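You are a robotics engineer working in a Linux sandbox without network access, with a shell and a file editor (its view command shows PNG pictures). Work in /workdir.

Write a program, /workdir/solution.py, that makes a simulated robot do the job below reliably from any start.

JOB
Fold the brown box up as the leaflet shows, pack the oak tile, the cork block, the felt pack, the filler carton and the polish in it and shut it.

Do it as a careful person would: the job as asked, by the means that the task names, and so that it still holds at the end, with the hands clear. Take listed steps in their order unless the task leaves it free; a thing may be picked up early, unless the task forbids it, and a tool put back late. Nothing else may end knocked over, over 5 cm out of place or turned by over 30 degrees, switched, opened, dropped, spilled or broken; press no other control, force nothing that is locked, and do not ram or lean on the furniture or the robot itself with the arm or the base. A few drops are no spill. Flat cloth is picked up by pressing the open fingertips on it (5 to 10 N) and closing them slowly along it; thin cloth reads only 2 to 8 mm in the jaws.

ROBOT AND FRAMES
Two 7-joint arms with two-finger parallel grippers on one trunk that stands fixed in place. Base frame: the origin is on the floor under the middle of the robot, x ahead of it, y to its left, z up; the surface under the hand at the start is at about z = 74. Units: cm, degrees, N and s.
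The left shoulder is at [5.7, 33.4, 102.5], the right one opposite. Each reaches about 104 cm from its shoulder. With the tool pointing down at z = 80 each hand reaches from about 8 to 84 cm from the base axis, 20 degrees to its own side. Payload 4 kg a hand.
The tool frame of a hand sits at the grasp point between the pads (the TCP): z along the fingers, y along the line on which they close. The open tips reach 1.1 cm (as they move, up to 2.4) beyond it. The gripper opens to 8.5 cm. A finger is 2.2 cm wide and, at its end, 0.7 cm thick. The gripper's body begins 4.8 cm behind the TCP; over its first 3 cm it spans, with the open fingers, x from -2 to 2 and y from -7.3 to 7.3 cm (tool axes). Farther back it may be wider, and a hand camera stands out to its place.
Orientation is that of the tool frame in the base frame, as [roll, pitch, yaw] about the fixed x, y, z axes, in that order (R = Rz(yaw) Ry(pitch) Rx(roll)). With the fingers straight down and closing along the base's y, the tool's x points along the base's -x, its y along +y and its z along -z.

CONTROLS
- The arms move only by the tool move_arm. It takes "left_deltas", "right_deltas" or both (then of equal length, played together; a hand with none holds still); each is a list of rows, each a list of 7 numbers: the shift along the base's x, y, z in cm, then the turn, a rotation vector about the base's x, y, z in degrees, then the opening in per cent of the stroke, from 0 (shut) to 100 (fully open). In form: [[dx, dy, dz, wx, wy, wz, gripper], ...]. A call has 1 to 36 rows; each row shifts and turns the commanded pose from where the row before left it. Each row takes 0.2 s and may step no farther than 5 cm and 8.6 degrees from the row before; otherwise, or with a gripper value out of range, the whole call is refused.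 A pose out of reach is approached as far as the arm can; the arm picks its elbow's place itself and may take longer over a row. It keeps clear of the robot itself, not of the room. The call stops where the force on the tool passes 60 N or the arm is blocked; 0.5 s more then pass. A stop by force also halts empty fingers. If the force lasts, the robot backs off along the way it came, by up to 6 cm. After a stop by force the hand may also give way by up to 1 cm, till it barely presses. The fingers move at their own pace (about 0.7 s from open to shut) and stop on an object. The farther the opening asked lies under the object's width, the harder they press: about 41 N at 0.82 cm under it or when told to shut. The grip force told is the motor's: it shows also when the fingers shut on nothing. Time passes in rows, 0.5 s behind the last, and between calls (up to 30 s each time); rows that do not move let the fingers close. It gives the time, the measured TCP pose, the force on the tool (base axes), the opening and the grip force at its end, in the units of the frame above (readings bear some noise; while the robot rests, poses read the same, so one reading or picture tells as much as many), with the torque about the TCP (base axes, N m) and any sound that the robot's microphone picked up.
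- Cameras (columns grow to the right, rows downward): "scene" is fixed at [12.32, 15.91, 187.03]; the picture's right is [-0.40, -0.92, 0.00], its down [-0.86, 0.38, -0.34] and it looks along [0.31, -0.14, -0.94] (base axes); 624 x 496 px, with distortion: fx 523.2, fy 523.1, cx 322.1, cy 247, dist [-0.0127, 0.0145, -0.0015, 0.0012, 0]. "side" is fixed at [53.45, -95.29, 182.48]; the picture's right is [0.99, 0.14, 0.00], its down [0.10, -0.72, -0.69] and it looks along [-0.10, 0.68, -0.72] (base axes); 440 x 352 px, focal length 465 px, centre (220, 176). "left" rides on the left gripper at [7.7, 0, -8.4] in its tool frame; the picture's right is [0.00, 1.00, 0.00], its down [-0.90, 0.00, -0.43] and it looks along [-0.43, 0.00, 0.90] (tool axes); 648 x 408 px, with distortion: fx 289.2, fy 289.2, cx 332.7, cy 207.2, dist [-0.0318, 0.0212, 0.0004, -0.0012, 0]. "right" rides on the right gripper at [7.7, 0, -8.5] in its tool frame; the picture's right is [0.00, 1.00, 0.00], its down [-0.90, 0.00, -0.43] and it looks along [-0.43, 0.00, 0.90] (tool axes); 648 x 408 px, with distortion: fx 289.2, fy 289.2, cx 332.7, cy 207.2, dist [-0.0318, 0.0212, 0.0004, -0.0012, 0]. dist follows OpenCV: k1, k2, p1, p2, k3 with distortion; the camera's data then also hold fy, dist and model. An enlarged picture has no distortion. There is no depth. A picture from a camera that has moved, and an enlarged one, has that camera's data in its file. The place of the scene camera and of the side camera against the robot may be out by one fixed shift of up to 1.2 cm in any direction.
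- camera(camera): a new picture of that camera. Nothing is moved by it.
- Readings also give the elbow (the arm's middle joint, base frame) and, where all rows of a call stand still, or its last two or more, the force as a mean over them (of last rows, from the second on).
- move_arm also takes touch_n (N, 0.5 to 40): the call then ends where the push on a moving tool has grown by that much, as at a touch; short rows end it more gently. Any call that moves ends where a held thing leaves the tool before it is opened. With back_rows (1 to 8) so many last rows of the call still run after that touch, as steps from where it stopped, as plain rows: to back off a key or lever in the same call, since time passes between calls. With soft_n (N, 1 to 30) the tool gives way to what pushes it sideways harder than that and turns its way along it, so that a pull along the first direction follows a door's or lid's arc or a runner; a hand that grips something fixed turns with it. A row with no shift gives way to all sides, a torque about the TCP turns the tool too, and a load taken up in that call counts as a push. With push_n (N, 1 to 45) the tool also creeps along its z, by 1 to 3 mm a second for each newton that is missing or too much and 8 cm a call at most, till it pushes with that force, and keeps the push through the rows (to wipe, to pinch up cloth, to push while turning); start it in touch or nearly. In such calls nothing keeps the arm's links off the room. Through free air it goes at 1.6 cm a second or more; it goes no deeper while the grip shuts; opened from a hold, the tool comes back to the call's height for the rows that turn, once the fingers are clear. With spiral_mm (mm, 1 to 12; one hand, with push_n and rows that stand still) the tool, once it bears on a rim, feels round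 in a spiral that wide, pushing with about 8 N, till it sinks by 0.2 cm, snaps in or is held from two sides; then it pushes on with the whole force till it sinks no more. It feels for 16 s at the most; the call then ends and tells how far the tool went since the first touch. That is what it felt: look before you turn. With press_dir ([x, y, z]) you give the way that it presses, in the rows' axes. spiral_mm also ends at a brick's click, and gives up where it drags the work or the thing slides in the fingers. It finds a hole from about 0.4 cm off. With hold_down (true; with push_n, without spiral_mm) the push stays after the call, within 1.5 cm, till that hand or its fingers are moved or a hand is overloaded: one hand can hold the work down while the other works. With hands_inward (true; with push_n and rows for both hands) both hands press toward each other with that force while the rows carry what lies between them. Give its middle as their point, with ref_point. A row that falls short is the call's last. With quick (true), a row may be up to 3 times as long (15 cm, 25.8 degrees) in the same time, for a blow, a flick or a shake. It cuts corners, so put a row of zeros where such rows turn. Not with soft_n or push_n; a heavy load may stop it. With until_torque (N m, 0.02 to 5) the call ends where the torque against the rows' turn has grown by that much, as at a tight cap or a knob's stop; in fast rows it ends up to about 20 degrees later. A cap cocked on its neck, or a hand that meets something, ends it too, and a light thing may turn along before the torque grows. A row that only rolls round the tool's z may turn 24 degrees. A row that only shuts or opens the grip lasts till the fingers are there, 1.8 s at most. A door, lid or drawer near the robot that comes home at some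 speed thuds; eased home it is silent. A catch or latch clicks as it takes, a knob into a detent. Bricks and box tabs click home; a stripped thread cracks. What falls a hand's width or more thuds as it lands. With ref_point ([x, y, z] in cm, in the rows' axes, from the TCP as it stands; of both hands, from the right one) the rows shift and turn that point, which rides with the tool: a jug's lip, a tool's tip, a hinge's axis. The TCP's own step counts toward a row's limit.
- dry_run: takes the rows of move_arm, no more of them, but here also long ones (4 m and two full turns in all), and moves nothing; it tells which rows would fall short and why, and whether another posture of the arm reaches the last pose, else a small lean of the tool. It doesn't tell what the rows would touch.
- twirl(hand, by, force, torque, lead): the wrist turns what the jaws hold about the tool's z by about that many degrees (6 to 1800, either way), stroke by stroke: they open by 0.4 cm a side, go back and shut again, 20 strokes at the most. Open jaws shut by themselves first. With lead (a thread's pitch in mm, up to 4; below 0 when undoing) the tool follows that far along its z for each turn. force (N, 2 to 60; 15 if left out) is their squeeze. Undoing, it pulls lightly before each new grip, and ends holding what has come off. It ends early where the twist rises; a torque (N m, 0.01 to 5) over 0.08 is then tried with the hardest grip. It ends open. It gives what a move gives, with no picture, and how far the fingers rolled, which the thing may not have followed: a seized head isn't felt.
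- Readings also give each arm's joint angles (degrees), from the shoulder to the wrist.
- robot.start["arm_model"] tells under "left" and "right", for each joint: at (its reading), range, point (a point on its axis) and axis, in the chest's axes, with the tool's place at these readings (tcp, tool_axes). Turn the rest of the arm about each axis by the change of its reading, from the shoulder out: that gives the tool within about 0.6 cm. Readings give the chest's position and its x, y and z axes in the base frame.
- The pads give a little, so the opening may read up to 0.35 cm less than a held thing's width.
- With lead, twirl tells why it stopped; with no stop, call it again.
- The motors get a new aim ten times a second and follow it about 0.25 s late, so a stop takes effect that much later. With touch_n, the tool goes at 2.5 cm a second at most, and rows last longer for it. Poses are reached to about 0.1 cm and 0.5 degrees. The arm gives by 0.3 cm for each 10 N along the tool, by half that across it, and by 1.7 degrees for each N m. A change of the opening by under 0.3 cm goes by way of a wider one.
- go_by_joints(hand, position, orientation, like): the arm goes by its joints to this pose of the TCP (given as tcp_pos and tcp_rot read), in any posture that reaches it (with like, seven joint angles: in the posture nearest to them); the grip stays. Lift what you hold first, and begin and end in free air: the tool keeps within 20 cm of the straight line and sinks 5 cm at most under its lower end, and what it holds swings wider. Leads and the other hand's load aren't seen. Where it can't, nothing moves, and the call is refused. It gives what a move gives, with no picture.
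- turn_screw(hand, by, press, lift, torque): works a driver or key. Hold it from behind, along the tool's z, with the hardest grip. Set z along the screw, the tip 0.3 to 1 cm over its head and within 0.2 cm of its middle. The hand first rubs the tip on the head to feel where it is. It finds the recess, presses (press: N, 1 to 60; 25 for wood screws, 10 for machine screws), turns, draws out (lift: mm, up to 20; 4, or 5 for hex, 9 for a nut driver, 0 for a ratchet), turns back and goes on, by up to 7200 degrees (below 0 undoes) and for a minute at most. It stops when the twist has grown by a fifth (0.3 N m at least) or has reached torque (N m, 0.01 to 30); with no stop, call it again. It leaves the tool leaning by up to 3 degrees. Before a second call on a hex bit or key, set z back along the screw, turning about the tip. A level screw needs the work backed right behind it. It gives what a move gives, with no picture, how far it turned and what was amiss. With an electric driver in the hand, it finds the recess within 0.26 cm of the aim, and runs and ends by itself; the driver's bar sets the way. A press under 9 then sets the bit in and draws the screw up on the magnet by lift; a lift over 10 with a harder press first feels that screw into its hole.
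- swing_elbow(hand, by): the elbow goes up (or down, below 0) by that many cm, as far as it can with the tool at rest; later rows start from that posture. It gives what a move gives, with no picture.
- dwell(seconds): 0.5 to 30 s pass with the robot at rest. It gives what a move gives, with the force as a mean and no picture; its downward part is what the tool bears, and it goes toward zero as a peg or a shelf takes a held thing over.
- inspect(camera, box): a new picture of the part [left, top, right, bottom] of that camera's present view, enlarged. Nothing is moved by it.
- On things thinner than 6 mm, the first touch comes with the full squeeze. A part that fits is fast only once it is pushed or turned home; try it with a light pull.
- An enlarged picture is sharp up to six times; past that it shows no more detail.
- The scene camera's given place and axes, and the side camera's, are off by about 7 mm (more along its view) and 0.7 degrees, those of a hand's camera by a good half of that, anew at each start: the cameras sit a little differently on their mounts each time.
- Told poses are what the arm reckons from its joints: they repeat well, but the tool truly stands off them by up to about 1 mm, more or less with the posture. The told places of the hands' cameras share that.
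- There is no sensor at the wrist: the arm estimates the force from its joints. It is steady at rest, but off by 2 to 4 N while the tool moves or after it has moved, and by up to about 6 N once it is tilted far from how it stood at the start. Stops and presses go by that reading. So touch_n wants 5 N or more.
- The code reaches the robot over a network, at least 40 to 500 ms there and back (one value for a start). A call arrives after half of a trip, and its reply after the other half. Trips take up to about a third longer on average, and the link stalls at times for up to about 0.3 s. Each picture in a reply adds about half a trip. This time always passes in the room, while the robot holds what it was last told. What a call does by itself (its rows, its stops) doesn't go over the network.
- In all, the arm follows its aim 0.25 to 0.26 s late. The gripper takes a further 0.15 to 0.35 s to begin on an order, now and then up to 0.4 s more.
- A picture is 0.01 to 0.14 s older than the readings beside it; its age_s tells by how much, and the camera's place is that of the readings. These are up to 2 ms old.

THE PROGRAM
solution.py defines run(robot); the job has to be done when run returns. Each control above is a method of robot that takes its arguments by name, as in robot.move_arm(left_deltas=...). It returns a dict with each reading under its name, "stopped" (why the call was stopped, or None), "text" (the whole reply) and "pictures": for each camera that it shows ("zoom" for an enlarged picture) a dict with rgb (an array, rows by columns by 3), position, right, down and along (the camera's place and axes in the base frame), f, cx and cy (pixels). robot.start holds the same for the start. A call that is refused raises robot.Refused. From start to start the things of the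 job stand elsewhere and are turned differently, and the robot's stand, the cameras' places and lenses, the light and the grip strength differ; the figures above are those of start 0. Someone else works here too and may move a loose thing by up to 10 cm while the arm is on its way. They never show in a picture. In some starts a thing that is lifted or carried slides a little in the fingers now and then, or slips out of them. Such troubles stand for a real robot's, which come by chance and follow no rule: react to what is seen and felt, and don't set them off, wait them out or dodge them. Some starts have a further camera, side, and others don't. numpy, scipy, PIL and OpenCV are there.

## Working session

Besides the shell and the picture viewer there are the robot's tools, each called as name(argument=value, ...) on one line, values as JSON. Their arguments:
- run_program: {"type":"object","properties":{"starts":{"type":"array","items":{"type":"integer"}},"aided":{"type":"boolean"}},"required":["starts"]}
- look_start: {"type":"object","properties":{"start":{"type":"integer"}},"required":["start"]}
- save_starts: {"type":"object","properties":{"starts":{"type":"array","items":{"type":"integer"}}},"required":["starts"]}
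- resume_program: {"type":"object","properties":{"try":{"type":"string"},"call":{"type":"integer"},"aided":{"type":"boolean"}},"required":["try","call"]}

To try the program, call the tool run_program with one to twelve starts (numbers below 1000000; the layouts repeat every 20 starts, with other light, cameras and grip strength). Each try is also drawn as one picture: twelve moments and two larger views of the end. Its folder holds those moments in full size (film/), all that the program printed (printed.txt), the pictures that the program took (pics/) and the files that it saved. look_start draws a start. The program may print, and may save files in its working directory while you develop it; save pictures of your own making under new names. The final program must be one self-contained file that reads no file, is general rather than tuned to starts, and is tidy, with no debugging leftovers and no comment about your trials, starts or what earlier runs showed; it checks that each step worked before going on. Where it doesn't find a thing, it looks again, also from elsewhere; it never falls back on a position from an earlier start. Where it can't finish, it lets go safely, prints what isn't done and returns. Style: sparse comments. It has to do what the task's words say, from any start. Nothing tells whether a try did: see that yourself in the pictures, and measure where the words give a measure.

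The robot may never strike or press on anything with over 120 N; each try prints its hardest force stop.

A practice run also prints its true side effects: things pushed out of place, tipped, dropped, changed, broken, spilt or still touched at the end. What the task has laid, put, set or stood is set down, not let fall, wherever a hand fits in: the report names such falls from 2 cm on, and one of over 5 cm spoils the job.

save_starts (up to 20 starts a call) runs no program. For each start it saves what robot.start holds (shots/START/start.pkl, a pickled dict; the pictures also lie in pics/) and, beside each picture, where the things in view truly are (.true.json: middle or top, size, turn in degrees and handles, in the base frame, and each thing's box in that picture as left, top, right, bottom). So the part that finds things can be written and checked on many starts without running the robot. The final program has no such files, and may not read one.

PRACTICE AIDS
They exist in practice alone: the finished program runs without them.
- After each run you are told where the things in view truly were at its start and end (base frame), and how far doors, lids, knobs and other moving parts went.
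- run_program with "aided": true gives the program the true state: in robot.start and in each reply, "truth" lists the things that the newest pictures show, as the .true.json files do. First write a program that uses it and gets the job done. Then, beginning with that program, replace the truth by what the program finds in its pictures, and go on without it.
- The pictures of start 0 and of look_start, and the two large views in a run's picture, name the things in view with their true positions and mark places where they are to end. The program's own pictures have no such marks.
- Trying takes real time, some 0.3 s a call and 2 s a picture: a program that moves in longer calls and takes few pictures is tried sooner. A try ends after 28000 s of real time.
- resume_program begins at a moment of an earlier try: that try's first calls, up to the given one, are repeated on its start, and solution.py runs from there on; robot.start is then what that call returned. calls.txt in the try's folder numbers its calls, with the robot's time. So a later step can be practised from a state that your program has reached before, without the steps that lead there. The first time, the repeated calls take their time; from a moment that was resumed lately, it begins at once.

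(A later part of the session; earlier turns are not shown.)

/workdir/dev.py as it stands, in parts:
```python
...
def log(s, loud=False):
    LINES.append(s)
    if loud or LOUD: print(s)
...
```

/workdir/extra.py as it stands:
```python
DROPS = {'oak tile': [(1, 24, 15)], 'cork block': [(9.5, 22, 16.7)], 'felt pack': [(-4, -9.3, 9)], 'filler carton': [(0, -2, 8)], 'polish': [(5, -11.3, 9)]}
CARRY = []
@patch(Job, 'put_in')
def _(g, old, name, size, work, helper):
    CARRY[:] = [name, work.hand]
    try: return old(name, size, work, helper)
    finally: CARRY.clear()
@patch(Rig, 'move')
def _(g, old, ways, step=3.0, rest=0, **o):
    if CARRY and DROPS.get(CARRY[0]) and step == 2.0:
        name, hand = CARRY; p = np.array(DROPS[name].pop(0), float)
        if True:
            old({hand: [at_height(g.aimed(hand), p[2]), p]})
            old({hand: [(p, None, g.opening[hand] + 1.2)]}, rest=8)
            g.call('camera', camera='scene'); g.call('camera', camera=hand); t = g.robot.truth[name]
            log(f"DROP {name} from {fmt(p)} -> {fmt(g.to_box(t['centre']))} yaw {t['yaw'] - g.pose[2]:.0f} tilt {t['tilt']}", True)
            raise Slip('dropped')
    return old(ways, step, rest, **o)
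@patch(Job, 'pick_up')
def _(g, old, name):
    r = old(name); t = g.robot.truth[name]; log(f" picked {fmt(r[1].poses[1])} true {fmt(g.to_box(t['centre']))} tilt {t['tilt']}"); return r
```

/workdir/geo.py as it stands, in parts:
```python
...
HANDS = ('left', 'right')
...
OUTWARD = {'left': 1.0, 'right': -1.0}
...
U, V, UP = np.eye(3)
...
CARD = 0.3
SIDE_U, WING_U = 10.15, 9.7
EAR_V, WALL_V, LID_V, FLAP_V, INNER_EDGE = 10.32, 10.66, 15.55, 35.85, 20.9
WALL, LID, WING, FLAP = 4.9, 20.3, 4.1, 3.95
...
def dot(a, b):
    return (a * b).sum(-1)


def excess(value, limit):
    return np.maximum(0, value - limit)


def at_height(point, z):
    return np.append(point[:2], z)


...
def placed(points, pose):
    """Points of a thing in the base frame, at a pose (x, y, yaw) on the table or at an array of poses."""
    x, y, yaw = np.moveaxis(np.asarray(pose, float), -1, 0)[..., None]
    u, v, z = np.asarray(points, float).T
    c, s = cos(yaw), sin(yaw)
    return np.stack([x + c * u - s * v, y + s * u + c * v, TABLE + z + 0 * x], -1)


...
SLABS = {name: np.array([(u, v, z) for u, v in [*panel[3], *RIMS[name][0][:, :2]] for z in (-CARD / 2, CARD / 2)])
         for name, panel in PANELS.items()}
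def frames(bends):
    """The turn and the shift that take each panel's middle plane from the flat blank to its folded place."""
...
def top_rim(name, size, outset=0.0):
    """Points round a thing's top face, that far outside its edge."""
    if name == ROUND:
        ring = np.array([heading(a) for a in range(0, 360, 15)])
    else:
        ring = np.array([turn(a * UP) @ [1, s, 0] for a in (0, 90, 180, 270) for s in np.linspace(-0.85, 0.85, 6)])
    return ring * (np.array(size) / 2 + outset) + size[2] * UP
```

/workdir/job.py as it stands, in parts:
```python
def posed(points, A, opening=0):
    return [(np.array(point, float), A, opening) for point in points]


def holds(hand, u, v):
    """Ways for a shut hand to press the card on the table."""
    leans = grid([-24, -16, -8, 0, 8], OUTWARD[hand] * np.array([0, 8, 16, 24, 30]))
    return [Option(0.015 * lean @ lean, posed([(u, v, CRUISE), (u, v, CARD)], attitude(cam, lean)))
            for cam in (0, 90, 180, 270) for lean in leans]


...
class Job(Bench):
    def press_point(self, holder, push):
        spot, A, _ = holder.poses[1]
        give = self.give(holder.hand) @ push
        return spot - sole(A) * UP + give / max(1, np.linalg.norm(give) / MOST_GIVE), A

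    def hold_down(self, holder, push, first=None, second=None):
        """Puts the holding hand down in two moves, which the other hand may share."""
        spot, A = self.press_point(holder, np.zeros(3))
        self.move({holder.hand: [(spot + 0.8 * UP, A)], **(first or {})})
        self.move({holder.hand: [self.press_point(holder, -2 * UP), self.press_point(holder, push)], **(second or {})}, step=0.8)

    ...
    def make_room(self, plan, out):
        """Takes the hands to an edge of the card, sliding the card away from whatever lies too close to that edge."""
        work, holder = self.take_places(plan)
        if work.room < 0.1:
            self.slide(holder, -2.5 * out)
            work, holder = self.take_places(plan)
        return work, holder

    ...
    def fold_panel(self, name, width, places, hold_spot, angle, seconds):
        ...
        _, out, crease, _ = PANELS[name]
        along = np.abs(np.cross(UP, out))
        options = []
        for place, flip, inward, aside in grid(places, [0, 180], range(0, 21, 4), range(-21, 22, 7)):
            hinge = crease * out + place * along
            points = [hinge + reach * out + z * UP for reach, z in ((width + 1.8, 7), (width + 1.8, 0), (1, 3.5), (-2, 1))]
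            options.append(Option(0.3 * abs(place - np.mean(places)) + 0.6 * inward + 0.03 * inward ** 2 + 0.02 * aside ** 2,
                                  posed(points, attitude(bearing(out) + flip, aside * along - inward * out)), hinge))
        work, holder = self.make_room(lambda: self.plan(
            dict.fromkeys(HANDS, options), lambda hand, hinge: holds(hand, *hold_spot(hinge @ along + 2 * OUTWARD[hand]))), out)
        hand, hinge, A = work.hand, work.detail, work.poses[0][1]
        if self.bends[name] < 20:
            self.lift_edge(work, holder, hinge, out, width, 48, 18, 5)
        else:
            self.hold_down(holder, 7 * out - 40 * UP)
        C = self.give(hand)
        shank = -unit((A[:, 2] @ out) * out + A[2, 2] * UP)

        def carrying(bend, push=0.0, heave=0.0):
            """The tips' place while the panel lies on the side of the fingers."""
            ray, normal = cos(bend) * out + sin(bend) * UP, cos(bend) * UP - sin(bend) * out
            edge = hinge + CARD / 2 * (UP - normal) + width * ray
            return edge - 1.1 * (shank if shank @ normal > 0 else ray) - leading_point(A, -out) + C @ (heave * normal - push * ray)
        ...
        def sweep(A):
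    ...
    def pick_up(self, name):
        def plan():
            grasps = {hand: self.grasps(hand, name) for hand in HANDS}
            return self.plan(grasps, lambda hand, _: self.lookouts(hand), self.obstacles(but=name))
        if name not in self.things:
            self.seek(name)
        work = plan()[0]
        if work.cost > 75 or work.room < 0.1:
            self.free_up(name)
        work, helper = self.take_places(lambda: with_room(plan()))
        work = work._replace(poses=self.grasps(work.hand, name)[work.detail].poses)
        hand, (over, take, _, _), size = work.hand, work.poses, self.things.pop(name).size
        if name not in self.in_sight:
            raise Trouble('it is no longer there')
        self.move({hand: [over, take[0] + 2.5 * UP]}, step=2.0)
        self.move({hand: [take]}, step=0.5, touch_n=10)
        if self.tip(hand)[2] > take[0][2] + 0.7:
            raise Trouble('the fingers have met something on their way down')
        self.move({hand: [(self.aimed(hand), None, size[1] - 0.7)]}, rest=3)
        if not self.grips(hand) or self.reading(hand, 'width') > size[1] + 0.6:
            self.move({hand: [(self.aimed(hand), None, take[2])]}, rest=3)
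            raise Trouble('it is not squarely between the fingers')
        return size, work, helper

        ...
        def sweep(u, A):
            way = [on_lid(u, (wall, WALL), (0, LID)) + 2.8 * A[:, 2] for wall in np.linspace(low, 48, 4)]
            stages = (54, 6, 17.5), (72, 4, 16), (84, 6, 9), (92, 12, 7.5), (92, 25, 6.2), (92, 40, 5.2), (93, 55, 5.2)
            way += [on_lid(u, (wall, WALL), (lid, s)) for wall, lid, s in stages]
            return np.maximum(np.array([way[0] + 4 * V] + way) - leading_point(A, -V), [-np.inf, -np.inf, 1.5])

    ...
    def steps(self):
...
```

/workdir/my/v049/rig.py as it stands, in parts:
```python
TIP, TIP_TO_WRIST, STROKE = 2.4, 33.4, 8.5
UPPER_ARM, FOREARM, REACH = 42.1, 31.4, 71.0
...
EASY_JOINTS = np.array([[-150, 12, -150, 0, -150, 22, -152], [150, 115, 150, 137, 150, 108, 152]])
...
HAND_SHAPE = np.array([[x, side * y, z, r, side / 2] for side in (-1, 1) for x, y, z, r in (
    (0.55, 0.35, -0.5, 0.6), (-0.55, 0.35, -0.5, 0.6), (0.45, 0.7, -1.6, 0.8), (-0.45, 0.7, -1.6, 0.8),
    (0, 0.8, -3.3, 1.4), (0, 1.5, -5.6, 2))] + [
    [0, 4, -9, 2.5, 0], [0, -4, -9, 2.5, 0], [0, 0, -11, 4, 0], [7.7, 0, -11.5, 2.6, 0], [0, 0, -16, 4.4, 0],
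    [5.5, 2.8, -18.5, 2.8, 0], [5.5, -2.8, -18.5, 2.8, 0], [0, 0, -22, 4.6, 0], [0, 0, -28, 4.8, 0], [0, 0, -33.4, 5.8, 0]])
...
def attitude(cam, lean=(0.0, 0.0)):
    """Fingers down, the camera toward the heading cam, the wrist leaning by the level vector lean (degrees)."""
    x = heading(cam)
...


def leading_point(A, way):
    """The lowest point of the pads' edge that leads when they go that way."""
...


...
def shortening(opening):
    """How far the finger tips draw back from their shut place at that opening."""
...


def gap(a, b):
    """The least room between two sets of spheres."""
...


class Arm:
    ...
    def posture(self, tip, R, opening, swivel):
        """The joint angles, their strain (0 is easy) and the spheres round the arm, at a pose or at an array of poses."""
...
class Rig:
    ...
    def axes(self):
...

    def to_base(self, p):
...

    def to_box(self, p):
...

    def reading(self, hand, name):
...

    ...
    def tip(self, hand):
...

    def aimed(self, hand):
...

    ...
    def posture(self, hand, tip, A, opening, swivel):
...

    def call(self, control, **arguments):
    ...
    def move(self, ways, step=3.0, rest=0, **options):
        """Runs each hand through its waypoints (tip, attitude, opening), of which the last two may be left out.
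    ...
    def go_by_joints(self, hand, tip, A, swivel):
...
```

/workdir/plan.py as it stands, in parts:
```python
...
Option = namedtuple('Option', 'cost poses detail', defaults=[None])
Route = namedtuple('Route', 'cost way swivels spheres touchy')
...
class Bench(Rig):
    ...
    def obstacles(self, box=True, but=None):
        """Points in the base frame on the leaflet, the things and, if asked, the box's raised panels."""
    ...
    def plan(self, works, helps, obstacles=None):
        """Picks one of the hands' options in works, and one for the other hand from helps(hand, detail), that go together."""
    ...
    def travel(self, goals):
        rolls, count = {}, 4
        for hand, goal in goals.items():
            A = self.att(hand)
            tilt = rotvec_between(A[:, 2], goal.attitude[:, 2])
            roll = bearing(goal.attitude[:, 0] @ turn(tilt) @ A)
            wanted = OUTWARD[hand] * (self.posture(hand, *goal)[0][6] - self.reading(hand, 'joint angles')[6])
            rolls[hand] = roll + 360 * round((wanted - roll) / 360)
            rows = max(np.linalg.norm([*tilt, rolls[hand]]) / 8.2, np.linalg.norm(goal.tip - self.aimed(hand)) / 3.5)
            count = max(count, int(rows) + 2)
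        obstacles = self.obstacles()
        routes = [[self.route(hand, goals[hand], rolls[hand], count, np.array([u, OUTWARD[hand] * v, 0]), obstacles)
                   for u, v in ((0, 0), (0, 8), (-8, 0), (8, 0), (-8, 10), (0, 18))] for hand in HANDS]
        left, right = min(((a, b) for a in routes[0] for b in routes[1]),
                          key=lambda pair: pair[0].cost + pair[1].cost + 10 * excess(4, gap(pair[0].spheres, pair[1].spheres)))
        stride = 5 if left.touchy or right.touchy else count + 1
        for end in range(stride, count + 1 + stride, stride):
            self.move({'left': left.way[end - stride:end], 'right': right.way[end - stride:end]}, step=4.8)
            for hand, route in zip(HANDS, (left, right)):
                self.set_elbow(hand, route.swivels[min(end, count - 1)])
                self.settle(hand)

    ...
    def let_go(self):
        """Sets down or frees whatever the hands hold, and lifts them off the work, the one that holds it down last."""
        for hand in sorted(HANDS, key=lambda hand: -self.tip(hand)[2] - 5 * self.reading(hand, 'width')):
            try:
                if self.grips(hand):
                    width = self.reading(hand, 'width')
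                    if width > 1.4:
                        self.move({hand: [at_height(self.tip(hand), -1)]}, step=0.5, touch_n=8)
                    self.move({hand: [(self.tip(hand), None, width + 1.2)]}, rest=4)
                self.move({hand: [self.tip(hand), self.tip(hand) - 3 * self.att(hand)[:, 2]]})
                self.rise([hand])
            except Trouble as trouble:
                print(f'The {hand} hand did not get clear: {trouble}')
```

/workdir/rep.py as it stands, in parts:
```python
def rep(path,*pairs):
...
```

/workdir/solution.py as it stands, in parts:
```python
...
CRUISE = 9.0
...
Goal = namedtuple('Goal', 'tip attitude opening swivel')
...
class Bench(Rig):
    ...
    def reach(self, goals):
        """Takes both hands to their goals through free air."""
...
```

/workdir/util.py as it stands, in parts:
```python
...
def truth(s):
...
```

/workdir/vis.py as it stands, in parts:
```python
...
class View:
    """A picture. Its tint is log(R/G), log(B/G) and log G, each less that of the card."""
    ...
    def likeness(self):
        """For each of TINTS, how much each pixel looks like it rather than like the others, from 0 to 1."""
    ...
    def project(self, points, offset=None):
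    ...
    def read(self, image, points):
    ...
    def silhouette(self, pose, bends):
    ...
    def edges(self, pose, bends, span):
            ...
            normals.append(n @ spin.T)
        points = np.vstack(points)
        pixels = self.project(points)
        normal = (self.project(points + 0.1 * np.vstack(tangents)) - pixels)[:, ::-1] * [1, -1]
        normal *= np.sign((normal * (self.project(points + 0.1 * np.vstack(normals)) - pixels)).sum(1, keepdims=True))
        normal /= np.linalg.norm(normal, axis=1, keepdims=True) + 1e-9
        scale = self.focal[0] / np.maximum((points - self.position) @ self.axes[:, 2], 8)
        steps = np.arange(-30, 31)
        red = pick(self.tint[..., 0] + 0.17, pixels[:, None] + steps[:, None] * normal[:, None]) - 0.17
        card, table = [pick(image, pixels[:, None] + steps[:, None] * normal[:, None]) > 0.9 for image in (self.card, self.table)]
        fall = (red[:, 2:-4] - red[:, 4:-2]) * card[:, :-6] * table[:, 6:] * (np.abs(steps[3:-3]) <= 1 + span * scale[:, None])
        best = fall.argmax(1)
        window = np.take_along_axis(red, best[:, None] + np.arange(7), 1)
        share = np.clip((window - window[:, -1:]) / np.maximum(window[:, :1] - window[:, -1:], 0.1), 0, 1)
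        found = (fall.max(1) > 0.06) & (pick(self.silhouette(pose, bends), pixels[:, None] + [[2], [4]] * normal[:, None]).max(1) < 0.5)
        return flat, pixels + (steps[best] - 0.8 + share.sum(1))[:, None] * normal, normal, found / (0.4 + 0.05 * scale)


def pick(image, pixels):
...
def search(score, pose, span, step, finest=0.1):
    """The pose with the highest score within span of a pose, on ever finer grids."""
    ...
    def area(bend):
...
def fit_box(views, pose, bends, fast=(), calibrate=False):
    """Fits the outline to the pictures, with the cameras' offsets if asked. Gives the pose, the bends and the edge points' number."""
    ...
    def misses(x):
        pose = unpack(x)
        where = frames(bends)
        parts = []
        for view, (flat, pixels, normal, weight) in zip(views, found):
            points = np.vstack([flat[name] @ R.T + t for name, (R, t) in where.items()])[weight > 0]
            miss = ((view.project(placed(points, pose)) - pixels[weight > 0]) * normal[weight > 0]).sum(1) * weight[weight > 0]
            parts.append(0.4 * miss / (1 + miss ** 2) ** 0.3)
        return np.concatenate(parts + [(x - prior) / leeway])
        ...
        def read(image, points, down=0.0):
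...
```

```bash
cd /workdir && python3 - <<'E'
import glob,re,collections
d=collections.defaultdict(list)
for f in sorted(glob.glob('runs/04[0-9]*/**/log.txt',recursive=True)):
    cur=None
    for l in open(f):
        if l.startswith('=='): cur=' '.join(l.split()[2:-2])
        m=re.search(r'pick_up .* w([\d.]+)/(\d+)',l)
        if m and int(m[2])>6: d[cur].append(float(m[1]))
for k,v in d.items(): print(k,len(v),sorted(v)[:3],sorted(v)[-3:])
E
cat fake.py | head -80; awk 'length>130' geo.py vis.py rig.py plan.py job.py | wc -l
```

```text
pack the cork block 19 [4.19, 4.19, 4.19] [4.21, 4.22, 4.24]
pack the polish 21 [5.31, 5.31, 5.32] [5.36, 5.37, 5.38]
pack the oak tile 19 [4.39, 4.39, 4.39] [4.41, 4.42, 4.42]
pack the felt pack 18 [5.28, 5.3, 5.31] [5.33, 5.33, 5.36]
pack the filler carton 18 [2.99, 2.99, 2.99] [3.01, 3.01, 3.01]
# kinematic stand-in for the robot: min-norm IK, no contacts, vision replaced by truth.  usage: fake.py starts...
import pickle,numpy as np,sys,time,os
from util import truth
import solution as S
Rot=S.Rot
class Chain:
    def __init__(s,m,chest):
        s.at=np.array(m['at']); s.lo,s.hi=np.array(m['range']).T; s.point=np.array(m['point'])+chest; s.axis=S.unit(m['axis'])
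        s.tcp=np.array(m['tcp'])+chest; s.tool=Rot.from_matrix(np.array(m['tool_axes']).T).as_matrix()
    def forward(s,q):
        R,t=np.eye(3),np.zeros(3); P=[];A=[]
        for a,c,st in zip(s.axis,s.point,S.turn(s.axis*(q-s.at)[:,None])):
            P.append(R@c+t);A.append(R@a);t=t+R@(c-st@c);R=R@st
        return R@s.tcp+t,R@s.tool,np.array(P),np.array(A)
class Fake:
    class Refused(Exception): pass
    def __init__(s,start):
        s.start=st=pickle.load(open(f'shots/{start}/start.pkl','rb')); st['truth']=list(truth(start).values()); s.t=0; s.no=start
        s.arm={h:Chain(st['arm_model'][h],np.array(st['chest position'])) for h in S.HANDS}; s.geo={h:S.Arm(h,st) for h in S.HANDS}
        s.q={h:s.arm[h].at.copy() for h in S.HANDS}
        s.cmd={h:list(s.arm[h].forward(s.q[h])[:2]) for h in S.HANDS}; s.w={h:8.5 for h in S.HANDS}
    def reply(s,extra={}):
        r=dict(stopped=None,text='',time_s=s.t,pictures={},heard='click click',**extra)
        for h in S.HANDS:
            p,R,P,_=s.arm[h].forward(s.q[h])
            r.update({h+'_tcp_pos':p,h+'_tcp_rot':Rot.from_matrix(R).as_euler('xyz',degrees=True),h+'_wrist_force':[0,0,0],h+'_joint angles':s.q[h].round(1),h+'_width':max(s.w[h],.3),h+'_gripper_force':20,h+'_elbow':P[3]})
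        return r
    def track(s,h):
        a=s.arm[h]; q=s.q[h]; p,R=s.cmd[h]
        for _ in range(30):
            t,T,pts,ax=a.forward(q); err=np.r_[p-t,20*np.radians(S.rotvec(R@T.T))]
            if np.linalg.norm(err)<0.02: break
            J=np.vstack([np.cross(ax,t-pts).T,20*ax.T])
            q=np.clip(q+np.degrees(J.T@np.linalg.solve(J@J.T+1*np.eye(6),err)),a.lo,a.hi)
        s.q[h]=q; tip=t+2.4*T[:,2]
        s.sh[h]=s.geo[h].posture(tip,T,s.w[h],s.geo[h].swivel(pts[3],tip-33.4*T[:,2]))[2]
        return np.linalg.norm(err)
    sh={}
    def move_arm(s,**kw):
        hs=[h for h in S.HANDS if h+'_deltas' in kw]; extra={}; close=9; lim=set(); leaf=9
        for i in range(len(kw[hs[0]+'_deltas'])):
            s.t+=0.2
            for h in hs:
                r=kw[h+'_deltas'][i]; assert np.linalg.norm(r[:3])<=5 and np.linalg.norm(r[3:6])<=8.6 and 0<=r[6]<=100
                s.cmd[h]=[s.cmd[h][0]+r[:3],S.turn(r[3:6])@s.cmd[h][1]]; s.w[h]=r[6]*0.085
                e=s.track(h)
                if e>0.3: extra[h+' out of reach']=f'row {i} {e:.1f}'
                lim|={h[0]+str(k+1) for k in range(7) if min(s.q[h][k]-s.arm[h].lo[k],s.arm[h].hi[k]-s.q[h][k])<1}
                leaf=min(leaf,(s.leaf.query(s.sh[h][:,:3])[0]-s.sh[h][:,3]).min())
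            close=min(close,S.gap(s.sh['left'],s.sh['right']))
        if close<1: S.log(f'CLOSE {close:.1f}')
        if leaf<.5: S.log(f'LEAF {leaf:.1f}')
        if lim: S.log(f'LIMIT {lim}')
        if extra:
            for h in hs: s.cmd[h]=list(s.arm[h].forward(s.q[h])[:2])
        s.t+=0.65
        return s.reply(extra)
    def go_by_joints(s,hand,position,orientation,like):
        d=np.abs(s.q[hand]-like).max(); s.t+=1+d/18
        if d>70: S.log(f'BIGJOINT {d:.0f}')
        s.q[hand]=np.array(like); s.cmd[hand]=[np.array(position),Rot.from_euler('xyz',orientation,degrees=True).as_matrix()]; s.track(hand)
        return s.reply()
    def dwell(s,seconds): s.t+=seconds; return s.reply()
LEAF=pickle.load(open('my/leaf.pkl','rb'))
def survey(g):
    g.pose=S.true_pose(g); g.leaflet=LEAF[g.robot.robot.no]; g.robot.robot.leaf=S.cKDTree(S.placed(S.LEAFLET,g.leaflet))
    g.things={n:S.Thing(S.true_thing(g,n),S.SIZES[n],0) for n in S.SIZES}; g.in_sight=set(S.SIZES)
    g.go_to(g.plan({'left':g.lookouts('left')},lambda h,_:g.lookouts(h)))
def look(g,expected=None,**k): g.bends.update(expected or {}); return False
_slide=S.Job.slide
def slide(g,holder,shift):
    S.log(f'TROUBLE slide {shift.round()}'); _slide(g,holder,shift); p=holder.poses[1][0]; d=g.axes@shift
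    if p[2]<1: g.pose=g.pose+d
    for n,t in g.things.items():
        if p[2]>1 and np.linalg.norm((g.to_box(t.pose)-p)[:2])<1: g.things[n]=t._replace(pose=t.pose+d)
S.Job.slide=slide; S.Job.slid=lambda *a:np.zeros(3)
S.Bench.survey=survey; S.Bench.look=look
_steps=S.Job.steps
def force(g,hand):
    g.robot.flip=not getattr(g.robot.robot,'flip',False); g.robot.robot.flip=g.robot.flip
20
```

```bash
cd /workdir && python3 - <<'E'
from util import truth
import collections
d=collections.defaultdict(set)
for s in range(20):
    for n,x in truth(s).items():
        if 'size' in x and not n.startswith('brown'): d[n].add(tuple(x['size']))
for k,v in d.items(): print(k,v)
E
awk 'length>125 {print FILENAME":"FNR": "$0}' geo.py vis.py rig.py plan.py job.py
```

```text
oak tile {(4.4, 7.5, 1.8)}
cork block {(6.8, 4.2, 1.9)}
felt pack {(5.4, 5.4, 1.8)}
filler carton {(8.0, 3.0, 1.7)}
polish {(5.4, 5.4, 1.9)}
geo.py:117:            ('front ear', name + ' side', -V, EAR_V, [(10.55, -EAR_V), (14.9, -EAR_V), (14.9, -14.25), (13.9, -16.3), (10.55, -16.3)]),
geo.py:118:            ('back ear', name + ' side', V, EAR_V, [(10.55, EAR_V), (14.9, EAR_V), (14.9, 13.9), (13.9, 15.9), (10.55, 15.9)]),
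vis.py:105:         card, table = [pick(image, pixels[:, None] + steps[:, None] * normal[:, None]) > 0.9 for image in (self.card, self.table)]
vis.py:106:         fall = (red[:, 2:-4] - red[:, 4:-2]) * card[:, :-6] * table[:, 6:] * (np.abs(steps[3:-3]) <= 1 + span * scale[:, None])
vis.py:110:         found = (fall.max(1) > 0.06) & (pick(self.silhouette(pose, bends), pixels[:, None] + [[2], [4]] * normal[:, None]).max(1) < 0.5)
vis.py:143:     weights = [(np.linalg.norm(middle - view.position) / view.focal[0]) ** 2 * (1 if view.camera in HANDS else 0.4) for view in views]
vis.py:148:     return max(np.arange(-60.0 * name.endswith(' ear'), 115, 6), key=lambda bend: area(bend) - min(0.3 * abs(bend - bends[name]), 3))
vis.py:152:     """Fits the outline to the pictures, with the cameras' offsets if asked. Gives the pose, the bends and the edge points' number."""
vis.py:170:             miss = ((view.project(placed(points, pose)) - pixels[weight > 0]) * normal[weight > 0]).sum(1) * weight[weight > 0]
rig.py:50:     """An arm's geometry. Its swivel is the elbow's angle round the line from shoulder to wrist: 0 is up, outward is positive."""
rig.py:86:         strain = 30 * excess(stretch, REACH) + excess(stretch, REACH - 5) + 4 * np.abs(joints - np.clip(joints, *EASY_JOINTS)).sum(-1)
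rig.py:177:                 now[hand] = self.to_base(tip) - TIP * R[:, 2], R, opening0 if opening is None else float(np.clip(opening, 0, STROKE))
rig.py:224:         self.go_by_joints(hand, self.to_box(self.arm[hand].shoulder + [40, 0, 2]), self.axes.T @ attitude(-90 * OUTWARD[hand]), 0)
rig.py:227:         ways = {hand: [self.tip(hand), at_height(self.tip(hand), height)] for hand in hands if self.aimed(hand)[2] < height - 0.5}
plan.py:24:         self.views = [View(camera, self.call('camera', camera=camera)['pictures'][camera], self.offsets) for camera in self.offsets]
plan.py:30:         pose, bends, count = max((fit_box(self.views, guess, self.bends, self.fast) for guess in guesses), key=lambda fit: fit[2])
plan.py:37:         panels = [placed(SLABS[name] @ R.T + t, self.pose) for name, (R, t) in frames(self.bends).items() if abs(R[2, 2]) < 0.7]
plan.py:63:         """Finds the box and the things anew, with the bends of the panels that were worked on. Tells whether anything has moved."""
plan.py:140:         """Picks one of the hands' options in works, and one for the other hand from helps(hand, detail), that go together."""
plan.py:167:         """A way to a goal that bulges aside and goes over the obstacles. It is touchy if a straying elbow would straighten the wrist."""
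plan.py:173:         spheres = self.posture(hand, tips, attitudes, max(goal.opening, self.opening[hand]), swivels)[2][:, :len(HAND_SHAPE) - 3, None]
plan.py:180:         touchy = min(self.posture(hand, tips, attitudes, 0, swivels + stray)[0][:, 5].min() for stray in (-30, -15, 15, 30)) < 18
plan.py:181:         return Route(cost, [(tip, A, goal.opening) for tip, A in zip(tips, attitudes)] + [goal.tip], swivels, spheres[1:-1], touchy)
plan.py:197:                           key=lambda pair: pair[0].cost + pair[1].cost + 10 * excess(4, gap(pair[0].spheres, pair[1].spheres)))
job.py:40:         self.move({holder.hand: [self.press_point(holder, -2 * UP), self.press_point(holder, push)], **(second or {})}, step=0.8)
job.py:79:         self.hold_down(holder, 0.45 * push * out - 40 * UP, {hand: [(edge + 0.7 * out + 0.8 * UP, A)]}, {hand: [grounded + 0.7 * out]})
job.py:83:         self.move({hand: [grounded + 0.7 * out, grounded - 0.5 * out, grounded - 0.1 * out - C @ (push * out)]}, step=0.7, rest=1)
job.py:85:         for a in np.degrees(np.append(np.arange(-0.15, 1, 0.2), np.arange(1.1, np.radians(angle) * width + 0.25, 0.5)) / width):
job.py:101:             dict.fromkeys(HANDS, options), lambda hand, hinge: holds(hand, *hold_spot(hinge @ along + 2 * OUTWARD[hand]))), out)
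job.py:114:             return edge - 1.1 * (shank if shank @ normal > 0 else ray) - leading_point(A, -out) + C @ (heave * normal - push * ray)
job.py:117:         way += [carrying(a, np.interp(a, [45, 90], [6, 0]), np.interp(a, [20, 35, 130], [1, 5, 7])) for a in np.linspace(21, angle, 10)]
job.py:147:                 hinge = np.array([side * (SIDE_U + CARD), end * EAR_V, np.interp(a, [5, 60, 115, 160], [1.8, 2.2, 3.7, 2.7])])
job.py:151:         options = [Option(0.01 * (inward ** 2 + aside ** 2) + 2 * excess(inward, 0.5 * aside), sweep(attitude(cam, [-side * inward, end * aside])))
job.py:153:         works = {hand: [option._replace(cost=option.cost + 20 * (OUTWARD[hand] != end)) for option in options] for hand in HANDS}
job.py:177:             """The tips' place at that reach from the wall's top crease. The shorter it is, the surer that crease takes the bend."""
job.py:184:         stages = (8, 22), (20, 36), (35, 40), (52, 42), (68, 44, 3.6), (80, 52, 3), (85, 70, 3), (86, 92, 5.3), (88, 107, 3.5)
job.py:194:         stages = [(v, z, 5.8) for v, z in ((-16, 12), (-16, 7.8), (-12.7, 7.8), (-9.9, 7.9), (-8.2, 6.8), (-7.2, 5.2), (-7.2, 3))]
job.py:270:             take, put = (point + above + shortening(width) * T[:, 2] for point, T in ((centre, A), (np.append(slot, CARD), B)))
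job.py:272:             options.append(Option(0.03 * lean ** 2 + 12 * (2.2 - room) + excess(0, OUTWARD[hand] * centre[1]), poses, len(options)))
job.py:283:             ground = max(view.read(view.likeness['table'] + view.likeness['card'] + view.likeness[name], way[1] - size[2] * UP).mean()
job.py:332:         self.reach({hand: Goal(*above[:2], self.opening[hand], work.swivel), helper.hand: Goal(*helper.poses[0], helper.swivel)})
job.py:375:             return [Option(0.02 * aside ** 2, posed([(u / 2, -10.9, CRUISE), (u / 2, -10.9, WALL - 0.53)], attitude(270, [aside, -33]))
```

```bash
cd /workdir && mkdir -p my/v052 && cp geo.py vis.py rig.py plan.py job.py my/v052/ && rm -f extra.py && cat > my/e60.py <<'E'
from rep import rep
rep('geo.py',
"""           ('front ear', name + ' side', -V, EAR_V, [(10.55, -EAR_V), (14.9, -EAR_V), (14.9, -14.25), (13.9, -16.3), (10.55, -16.3)]),
           ('back ear', name + ' side', V, EAR_V, [(10.55, EAR_V), (14.9, EAR_V), (14.9, 13.9), (13.9, 15.9), (10.55, 15.9)]),
""","""           ('front ear', name + ' side', -V, EAR_V, [(10.55, -EAR_V), (14.9, -EAR_V), (14.9, -14.25), (13.9, -16.3),
                                                     (10.55, -16.3)]),
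           ('back ear', name + ' side', V, EAR_V, [(10.55, EAR_V), (14.9, EAR_V), (14.9, 13.9), (13.9, 15.9),
                                                   (10.55, 15.9)]),
""",
"""    return ring * (np.array(size) / 2 + outset) + size[2] * UP


""","""    return ring * (np.array(size) / 2 + outset) + size[2] * UP

""")
rep('vis.py',
"""        red = pick(self.tint[..., 0] + 0.17, pixels[:, None] + steps[:, None] * normal[:, None]) - 0.17
        card, table = [pick(image, pixels[:, None] + steps[:, None] * normal[:, None]) > 0.9 for image in (self.card, self.table)]
        fall = (red[:, 2:-4] - red[:, 4:-2]) * card[:, :-6] * table[:, 6:] * (np.abs(steps[3:-3]) <= 1 + span * scale[:, None])
""","""        across = pixels[:, None] + steps[:, None] * normal[:, None]
        red = pick(self.tint[..., 0] + 0.17, across) - 0.17
        card, table = pick(self.card, across) > 0.9, pick(self.table, across) > 0.9
        near = np.abs(steps[3:-3]) <= 1 + span * scale[:, None]
        fall = (red[:, 2:-4] - red[:, 4:-2]) * card[:, :-6] * table[:, 6:] * near
""",
"""        found = (fall.max(1) > 0.06) & (pick(self.silhouette(pose, bends), pixels[:, None] + [[2], [4]] * normal[:, None]).max(1) < 0.5)
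""","""        covered = pick(self.silhouette(pose, bends), pixels[:, None] + [[2], [4]] * normal[:, None]).max(1)
        found = (fall.max(1) > 0.06) & (covered < 0.5)
""",
"""    weights = [(np.linalg.norm(middle - view.position) / view.focal[0]) ** 2 * (1 if view.camera in HANDS else 0.4) for view in views]
""","""    weights = [(np.linalg.norm(middle - view.position) / view.focal[0]) ** 2 * (1 if view.camera in HANDS else 0.4)
               for view in views]
""",
"""    return max(np.arange(-60.0 * name.endswith(' ear'), 115, 6), key=lambda bend: area(bend) - min(0.3 * abs(bend - bends[name]), 3))
""","""    least = -60.0 if name.endswith(' ear') else 0.0
    return max(np.arange(least, 115, 6), key=lambda bend: area(bend) - min(0.3 * abs(bend - bends[name]), 3))
""",
'''"""Fits the outline to the pictures, with the cameras' offsets if asked. Gives the pose, the bends and the edge points' number."""''',
'''"""Fits the outline, and if asked the cameras' offsets. Gives the pose, the bends and the number of edge points."""''',
"""            points = np.vstack([flat[name] @ R.T + t for name, (R, t) in where.items()])[weight > 0]
            miss = ((view.project(placed(points, pose)) - pixels[weight > 0]) * normal[weight > 0]).sum(1) * weight[weight > 0]
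""","""            used = weight > 0
            points = np.vstack([flat[name] @ R.T + t for name, (R, t) in where.items()])[used]
            miss = dot(view.project(placed(points, pose)) - pixels[used], normal[used]) * weight[used]
""")
rep('rig.py',
'''"""An arm's geometry. Its swivel is the elbow's angle round the line from shoulder to wrist: 0 is up, outward is positive."""''',
'''"""An arm's geometry. Its swivel is the elbow's angle round the line from shoulder to wrist, from up to outward."""''',
"""        strain = 30 * excess(stretch, REACH) + excess(stretch, REACH - 5) + 4 * np.abs(joints - np.clip(joints, *EASY_JOINTS)).sum(-1)
""","""        cramp = np.abs(joints - np.clip(joints, *EASY_JOINTS)).sum(-1)
        strain = 30 * excess(stretch, REACH) + excess(stretch, REACH - 5) + 4 * cramp
""",
"""                now[hand] = self.to_base(tip) - TIP * R[:, 2], R, opening0 if opening is None else float(np.clip(opening, 0, STROKE))
""","""                opening = opening0 if opening is None else float(np.clip(opening, 0, STROKE))
                now[hand] = self.to_base(tip) - TIP * R[:, 2], R, opening
""",
"""        self.go_by_joints(hand, self.to_box(self.arm[hand].shoulder + [40, 0, 2]), self.axes.T @ attitude(-90 * OUTWARD[hand]), 0)
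""","""        ahead = self.to_box(self.arm[hand].shoulder + [40, 0, 2])
        self.go_by_joints(hand, ahead, self.axes.T @ attitude(-90 * OUTWARD[hand]), 0)
""",
"""        ways = {hand: [self.tip(hand), at_height(self.tip(hand), height)] for hand in hands if self.aimed(hand)[2] < height - 0.5}
        if ways:
            self.move(ways, step=4.0)
""","""        low = [hand for hand in hands if self.aimed(hand)[2] < height - 0.5]
        if low:
            self.move({hand: [self.tip(hand), at_height(self.tip(hand), height)] for hand in low}, step=4.0)
""")
rep('plan.py',
"""        self.views = [View(camera, self.call('camera', camera=camera)['pictures'][camera], self.offsets) for camera in self.offsets]
""","""        self.views = [View(camera, self.call('camera', camera=camera)['pictures'][camera], self.offsets)
                      for camera in self.offsets]
""",
"""        pose, bends, count = max((fit_box(self.views, guess, self.bends, self.fast) for guess in guesses), key=lambda fit: fit[2])
""","""        fits = [fit_box(self.views, guess, self.bends, self.fast) for guess in guesses]
        pose, bends, count = max(fits, key=lambda fit: fit[2])
""",
"""        panels = [placed(SLABS[name] @ R.T + t, self.pose) for name, (R, t) in frames(self.bends).items() if abs(R[2, 2]) < 0.7]
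""","""        panels = [placed(SLABS[name] @ R.T + t, self.pose)
                  for name, (R, t) in frames(self.bends).items() if abs(R[2, 2]) < 0.7]
""",
'''"""Finds the box and the things anew, with the bends of the panels that were worked on. Tells whether anything has moved."""''',
'''"""Finds the box, the bends that were worked on and the things anew. Tells whether anything has moved."""''',
'''"""Picks one of the hands' options in works, and one for the other hand from helps(hand, detail), that go together."""''',
'''"""Picks one hand's option from works, and the other's from helps(hand, detail), so that they go together."""''',
'''"""A way to a goal that bulges aside and goes over the obstacles. It is touchy if a straying elbow would straighten the wrist."""''',
'''"""A way that bulges aside and clears the obstacles. It is touchy if a straying elbow would straighten the wrist."""''',
"""        spheres = self.posture(hand, tips, attitudes, max(goal.opening, self.opening[hand]), swivels)[2][:, :len(HAND_SHAPE) - 3, None]
""","""        widest = max(goal.opening, self.opening[hand])
        spheres = self.posture(hand, tips, attitudes, widest, swivels)[2][:, :len(HAND_SHAPE) - 3, None]
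""",
"""        touchy = min(self.posture(hand, tips, attitudes, 0, swivels + stray)[0][:, 5].min() for stray in (-30, -15, 15, 30)) < 18
        return Route(cost, [(tip, A, goal.opening) for tip, A in zip(tips, attitudes)] + [goal.tip], swivels, spheres[1:-1], touchy)
""","""        bend = min(self.posture(hand, tips, attitudes, 0, swivels + stray)[0][:, 5].min() for stray in (-30, -15, 15, 30))
        way = [(tip, A, goal.opening) for tip, A in zip(tips, attitudes)] + [goal.tip]
        return Route(cost, way, swivels, spheres[1:-1], bend < 18)
""",
"""        left, right = min(((a, b) for a in routes[0] for b in routes[1]),
                          key=lambda pair: pair[0].cost + pair[1].cost + 10 * excess(4, gap(pair[0].spheres, pair[1].spheres)))
""","""        pairs = list(product(*routes))
        left, right = pairs[np.argmin([a.cost + b.cost + 10 * excess(4, gap(a.spheres, b.spheres)) for a, b in pairs])]
""",
"""                    if width > 1.4:
                        self.move({hand: [at_height(self.tip(hand), -1)]}, step=0.5, touch_n=8)
""","""                    if width > 1.4:
                        with suppress(Trouble):
                            self.move({hand: [at_height(self.tip(hand), -1)]}, step=0.5, touch_n=8)
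""")
rep('job.py',
"""        self.move({holder.hand: [self.press_point(holder, -2 * UP), self.press_point(holder, push)], **(second or {})}, step=0.8)
""","""        way = [self.press_point(holder, -2 * UP), self.press_point(holder, push)]
        self.move({holder.hand: way, **(second or {})}, step=0.8)
""",
"""        self.hold_down(holder, 0.45 * push * out - 40 * UP, {hand: [(edge + 0.7 * out + 0.8 * UP, A)]}, {hand: [grounded + 0.7 * out]})
""","""        self.hold_down(holder, 0.45 * push * out - 40 * UP,
                       {hand: [(edge + 0.7 * out + 0.8 * UP, A)]}, {hand: [grounded + 0.7 * out]})
""",
"""        self.move({hand: [grounded + 0.7 * out, grounded - 0.5 * out, grounded - 0.1 * out - C @ (push * out)]}, step=0.7, rest=1)
        arc = []
        for a in np.degrees(np.append(np.arange(-0.15, 1, 0.2), np.arange(1.1, np.radians(angle) * width + 0.25, 0.5)) / width):
""","""        way = [grounded + 0.7 * out, grounded - 0.5 * out, grounded - 0.1 * out - C @ (push * out)]
        self.move({hand: way}, step=0.7, rest=1)
        arc, lengths = [], np.append(np.arange(-0.15, 1, 0.2), np.arange(1.1, np.radians(angle) * width + 0.25, 0.5))
        for a in np.degrees(lengths / width):
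""",
"""        work, holder = self.make_room(lambda: self.plan(
            dict.fromkeys(HANDS, options), lambda hand, hinge: holds(hand, *hold_spot(hinge @ along + 2 * OUTWARD[hand]))), out)
""","""
        def helps(hand, hinge):
            return holds(hand, *hold_spot(hinge @ along + 2 * OUTWARD[hand]))
        work, holder = self.make_room(lambda: self.plan(dict.fromkeys(HANDS, options), helps), out)
""",
"""            return edge - 1.1 * (shank if shank @ normal > 0 else ray) - leading_point(A, -out) + C @ (heave * normal - push * ray)
""","""            touch = edge - 1.1 * (shank if shank @ normal > 0 else ray)
            return touch - leading_point(A, -out) + C @ (heave * normal - push * ray)
""",
"""        way += [carrying(a, np.interp(a, [45, 90], [6, 0]), np.interp(a, [20, 35, 130], [1, 5, 7])) for a in np.linspace(21, angle, 10)]
""","""        way += [carrying(a, np.interp(a, [45, 90], [6, 0]), np.interp(a, [20, 35, 130], [1, 5, 7]))
                for a in np.linspace(21, angle, 10)]
""",
"""                hinge = np.array([side * (SIDE_U + CARD), end * EAR_V, np.interp(a, [5, 60, 115, 160], [1.8, 2.2, 3.7, 2.7])])
""","""                height = np.interp(a, [5, 60, 115, 160], [1.8, 2.2, 3.7, 2.7])
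                hinge = np.array([side * (SIDE_U + CARD), end * EAR_V, height])
""",
"""        options = [Option(0.01 * (inward ** 2 + aside ** 2) + 2 * excess(inward, 0.5 * aside), sweep(attitude(cam, [-side * inward, end * aside])))
""","""        options = [Option(0.01 * (inward ** 2 + aside ** 2) + 2 * excess(inward, 0.5 * aside),
                          sweep(attitude(cam, [-side * inward, end * aside])))
""",
"""        works = {hand: [option._replace(cost=option.cost + 20 * (OUTWARD[hand] != end)) for option in options] for hand in HANDS}
""","""        works = {hand: [option._replace(cost=option.cost + 20 * (OUTWARD[hand] != end)) for option in options]
                 for hand in HANDS}
""",
'''"""The tips' place at that reach from the wall's top crease. The shorter it is, the surer that crease takes the bend."""''',
'''"""The tips' place at that reach from the wall's top crease; a short reach makes that crease take the bend."""''',
"""        stages = [(v, z, 5.8) for v, z in ((-16, 12), (-16, 7.8), (-12.7, 7.8), (-9.9, 7.9), (-8.2, 6.8), (-7.2, 5.2), (-7.2, 3))]
""","""        stages = [(v, z, 5.8)
                  for v, z in ((-16, 12), (-16, 7.8), (-12.7, 7.8), (-9.9, 7.9), (-8.2, 6.8), (-7.2, 5.2), (-7.2, 3))]
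""",
"""            take, put = (point + above + shortening(width) * T[:, 2] for point, T in ((centre, A), (np.append(slot, CARD), B)))
""","""            take = centre + above + shortening(width) * A[:, 2]
            put = np.append(slot, CARD) + above + shortening(width) * B[:, 2]
""",
"""            options.append(Option(0.03 * lean ** 2 + 12 * (2.2 - room) + excess(0, OUTWARD[hand] * centre[1]), poses, len(options)))
""","""            cost = 0.03 * lean ** 2 + 12 * (2.2 - room) + excess(0, OUTWARD[hand] * centre[1])
            options.append(Option(cost, poses, len(options)))
""",
"""            ground = max(view.read(view.likeness['table'] + view.likeness['card'] + view.likeness[name], way[1] - size[2] * UP).mean()
                         for view in self.views)
""","""            foot = way[1] - size[2] * UP
            ground = max(sum(view.read(view.likeness[kind], foot).mean() for kind in ('table', 'card', name))
                         for view in self.views)
""",
"""self.reading(hand, 'width') > size[1] + 0.6:""","""self.reading(hand, 'width') > size[1] + 0.25:""",
"""'it is not squarely between the fingers'""","""'it is not squarely and alone between the fingers'""")
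E
PYTHONPATH=. python3 my/e60.py && awk 'length>125 {print FILENAME":"FNR}' geo.py vis.py rig.py plan.py job.py; tail -c 200 geo.py | cat -A | tail -4; head -c 100 vis.py | cat -A | head -3; tail -c 100 vis.py | cat -A | tail -3;  head -c 50 rig.py | cat -A; sh fall.sh 200 20; python3 mk.py final; python3 -m pyflakes solution.py 2>&1 | head; grep -n -B3 -A1 "^# Tints\|^TIP, \|^Thing =\|^def posed" solution.py | cut -c1-60
```

```text
job.py:194
job.py:346
job.py:389
    else:$
        ring = np.array([turn(a * UP) @ [1, s, 0] for a in (0, 90, 180, 270) for s in np.linspace(-0.85, 0.85, 6)])$
    return ring * (np.array(size) / 2 + outset) + size[2] * UP$
$
$
$
# Tints run between two ends, as print or shade mixes in. The cork block's underside is dark red.$
 (0.6, 0.6, 10), 0.6)[0]$
    return search(score, pose, (0.6, 0.6, 9 * turns), (0.2, 0.2, 3), 0.05)$
$
$
TIP, TIP_TO_WRIST, STROKE = 2.4, 33.4, 8.5$
UPPER     20 DONE
4 5 LEAF 0.4
5 0 BIGJOINT 86
5 4 l c25 [-16.1,-12.4,6]A(180;4,-8) sw32 + r c19 [6,-3,9]A(-0;8,-16) sw52 gap1.7
5 19 BIGJOINT 71
8 19 LIMIT {'r7'}
8 19 LIMIT {'r7'}
13 16 TROUBLE slide [-6.  0.  0.]
14 12 LIMIT {'l6'}
14 12 LIMIT {'l6'}
16 2 TROUBLE slide [-2. -0. -0.]
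19 0 BIGJOINT 121
python3.13: No module named pyflakes
185-
186-
187-
188:# Tints run between two ends, as print or shade mixes in
189-TINTS = [('oak tile', (-0.02, 0.11, 0.2), (0.0, 0.08, -0
--
401-    return search(score, pose, (0.6, 0.6, 9 * turns), (0
402-
403-
404:TIP, TIP_TO_WRIST, STROKE = 2.4, 33.4, 8.5
405-UPPER_ARM, FOREARM, REACH = 42.1, 31.4, 71.0
--
633-            self.move({hand: [self.tip(hand), at_height(
634-
635-
636:Thing = namedtuple('Thing', 'pose size level')
637-Option = namedtuple('Option', 'cost poses detail', defau
--
889-                print(f'The {hand} hand did not get clea
890-
891-
892:def posed(points, A, opening=0):
893-    return [(np.array(point, float), A, opening) for poi
```

```bash
cd /workdir && cat > my/e61.py <<'E'
from rep import rep
s=open('geo.py').read().rstrip('\n')+'\n'; open('geo.py','w').write(s)
rep('job.py',
"""        stages = (8, 22), (20, 36), (35, 40), (52, 42), (68, 44, 3.6), (80, 52, 3), (85, 70, 3), (86, 92, 5.3), (88, 107, 3.5)
""","""        stages = [(8, 22), (20, 36), (35, 40), (52, 42), (68, 44, 3.6),
                  (80, 52, 3), (85, 70, 3), (86, 92, 5.3), (88, 107, 3.5)]
""",
"""        self.reach({hand: Goal(*above[:2], self.opening[hand], work.swivel), helper.hand: Goal(*helper.poses[0], helper.swivel)})
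""","""        self.reach({hand: Goal(*above[:2], self.opening[hand], work.swivel),
                    helper.hand: Goal(*helper.poses[0], helper.swivel)})
""",
"""            return [Option(0.02 * aside ** 2, posed([(u / 2, -10.9, CRUISE), (u / 2, -10.9, WALL - 0.53)], attitude(270, [aside, -33]))
""","""            on_wall = [(u / 2, -10.9, CRUISE), (u / 2, -10.9, WALL - 0.53)]
            return [Option(0.02 * aside ** 2, posed(on_wall, attitude(270, [aside, -33]))
""")
E
PYTHONPATH=. python3 my/e61.py && sh fall.sh 200 3; python3 mk.py final; tail -5 solution.py; wc solution.py
```

```text
     20 DONE
4 5 LEAF 0.4
5 0 BIGJOINT 86
5 4 l c25 [-16.1,-12.4,6]A(180;4,-8) sw32 + r c19 [6,-3,9]A(-0;8,-16) sw52 gap1.7
        if not job.attempt(title, step):
            print('Not done: ' + ', '.join(steps))
            return
        del steps[title]
    print('The box is folded, packed and shut.')
 1359  9051 70882 solution.py
```

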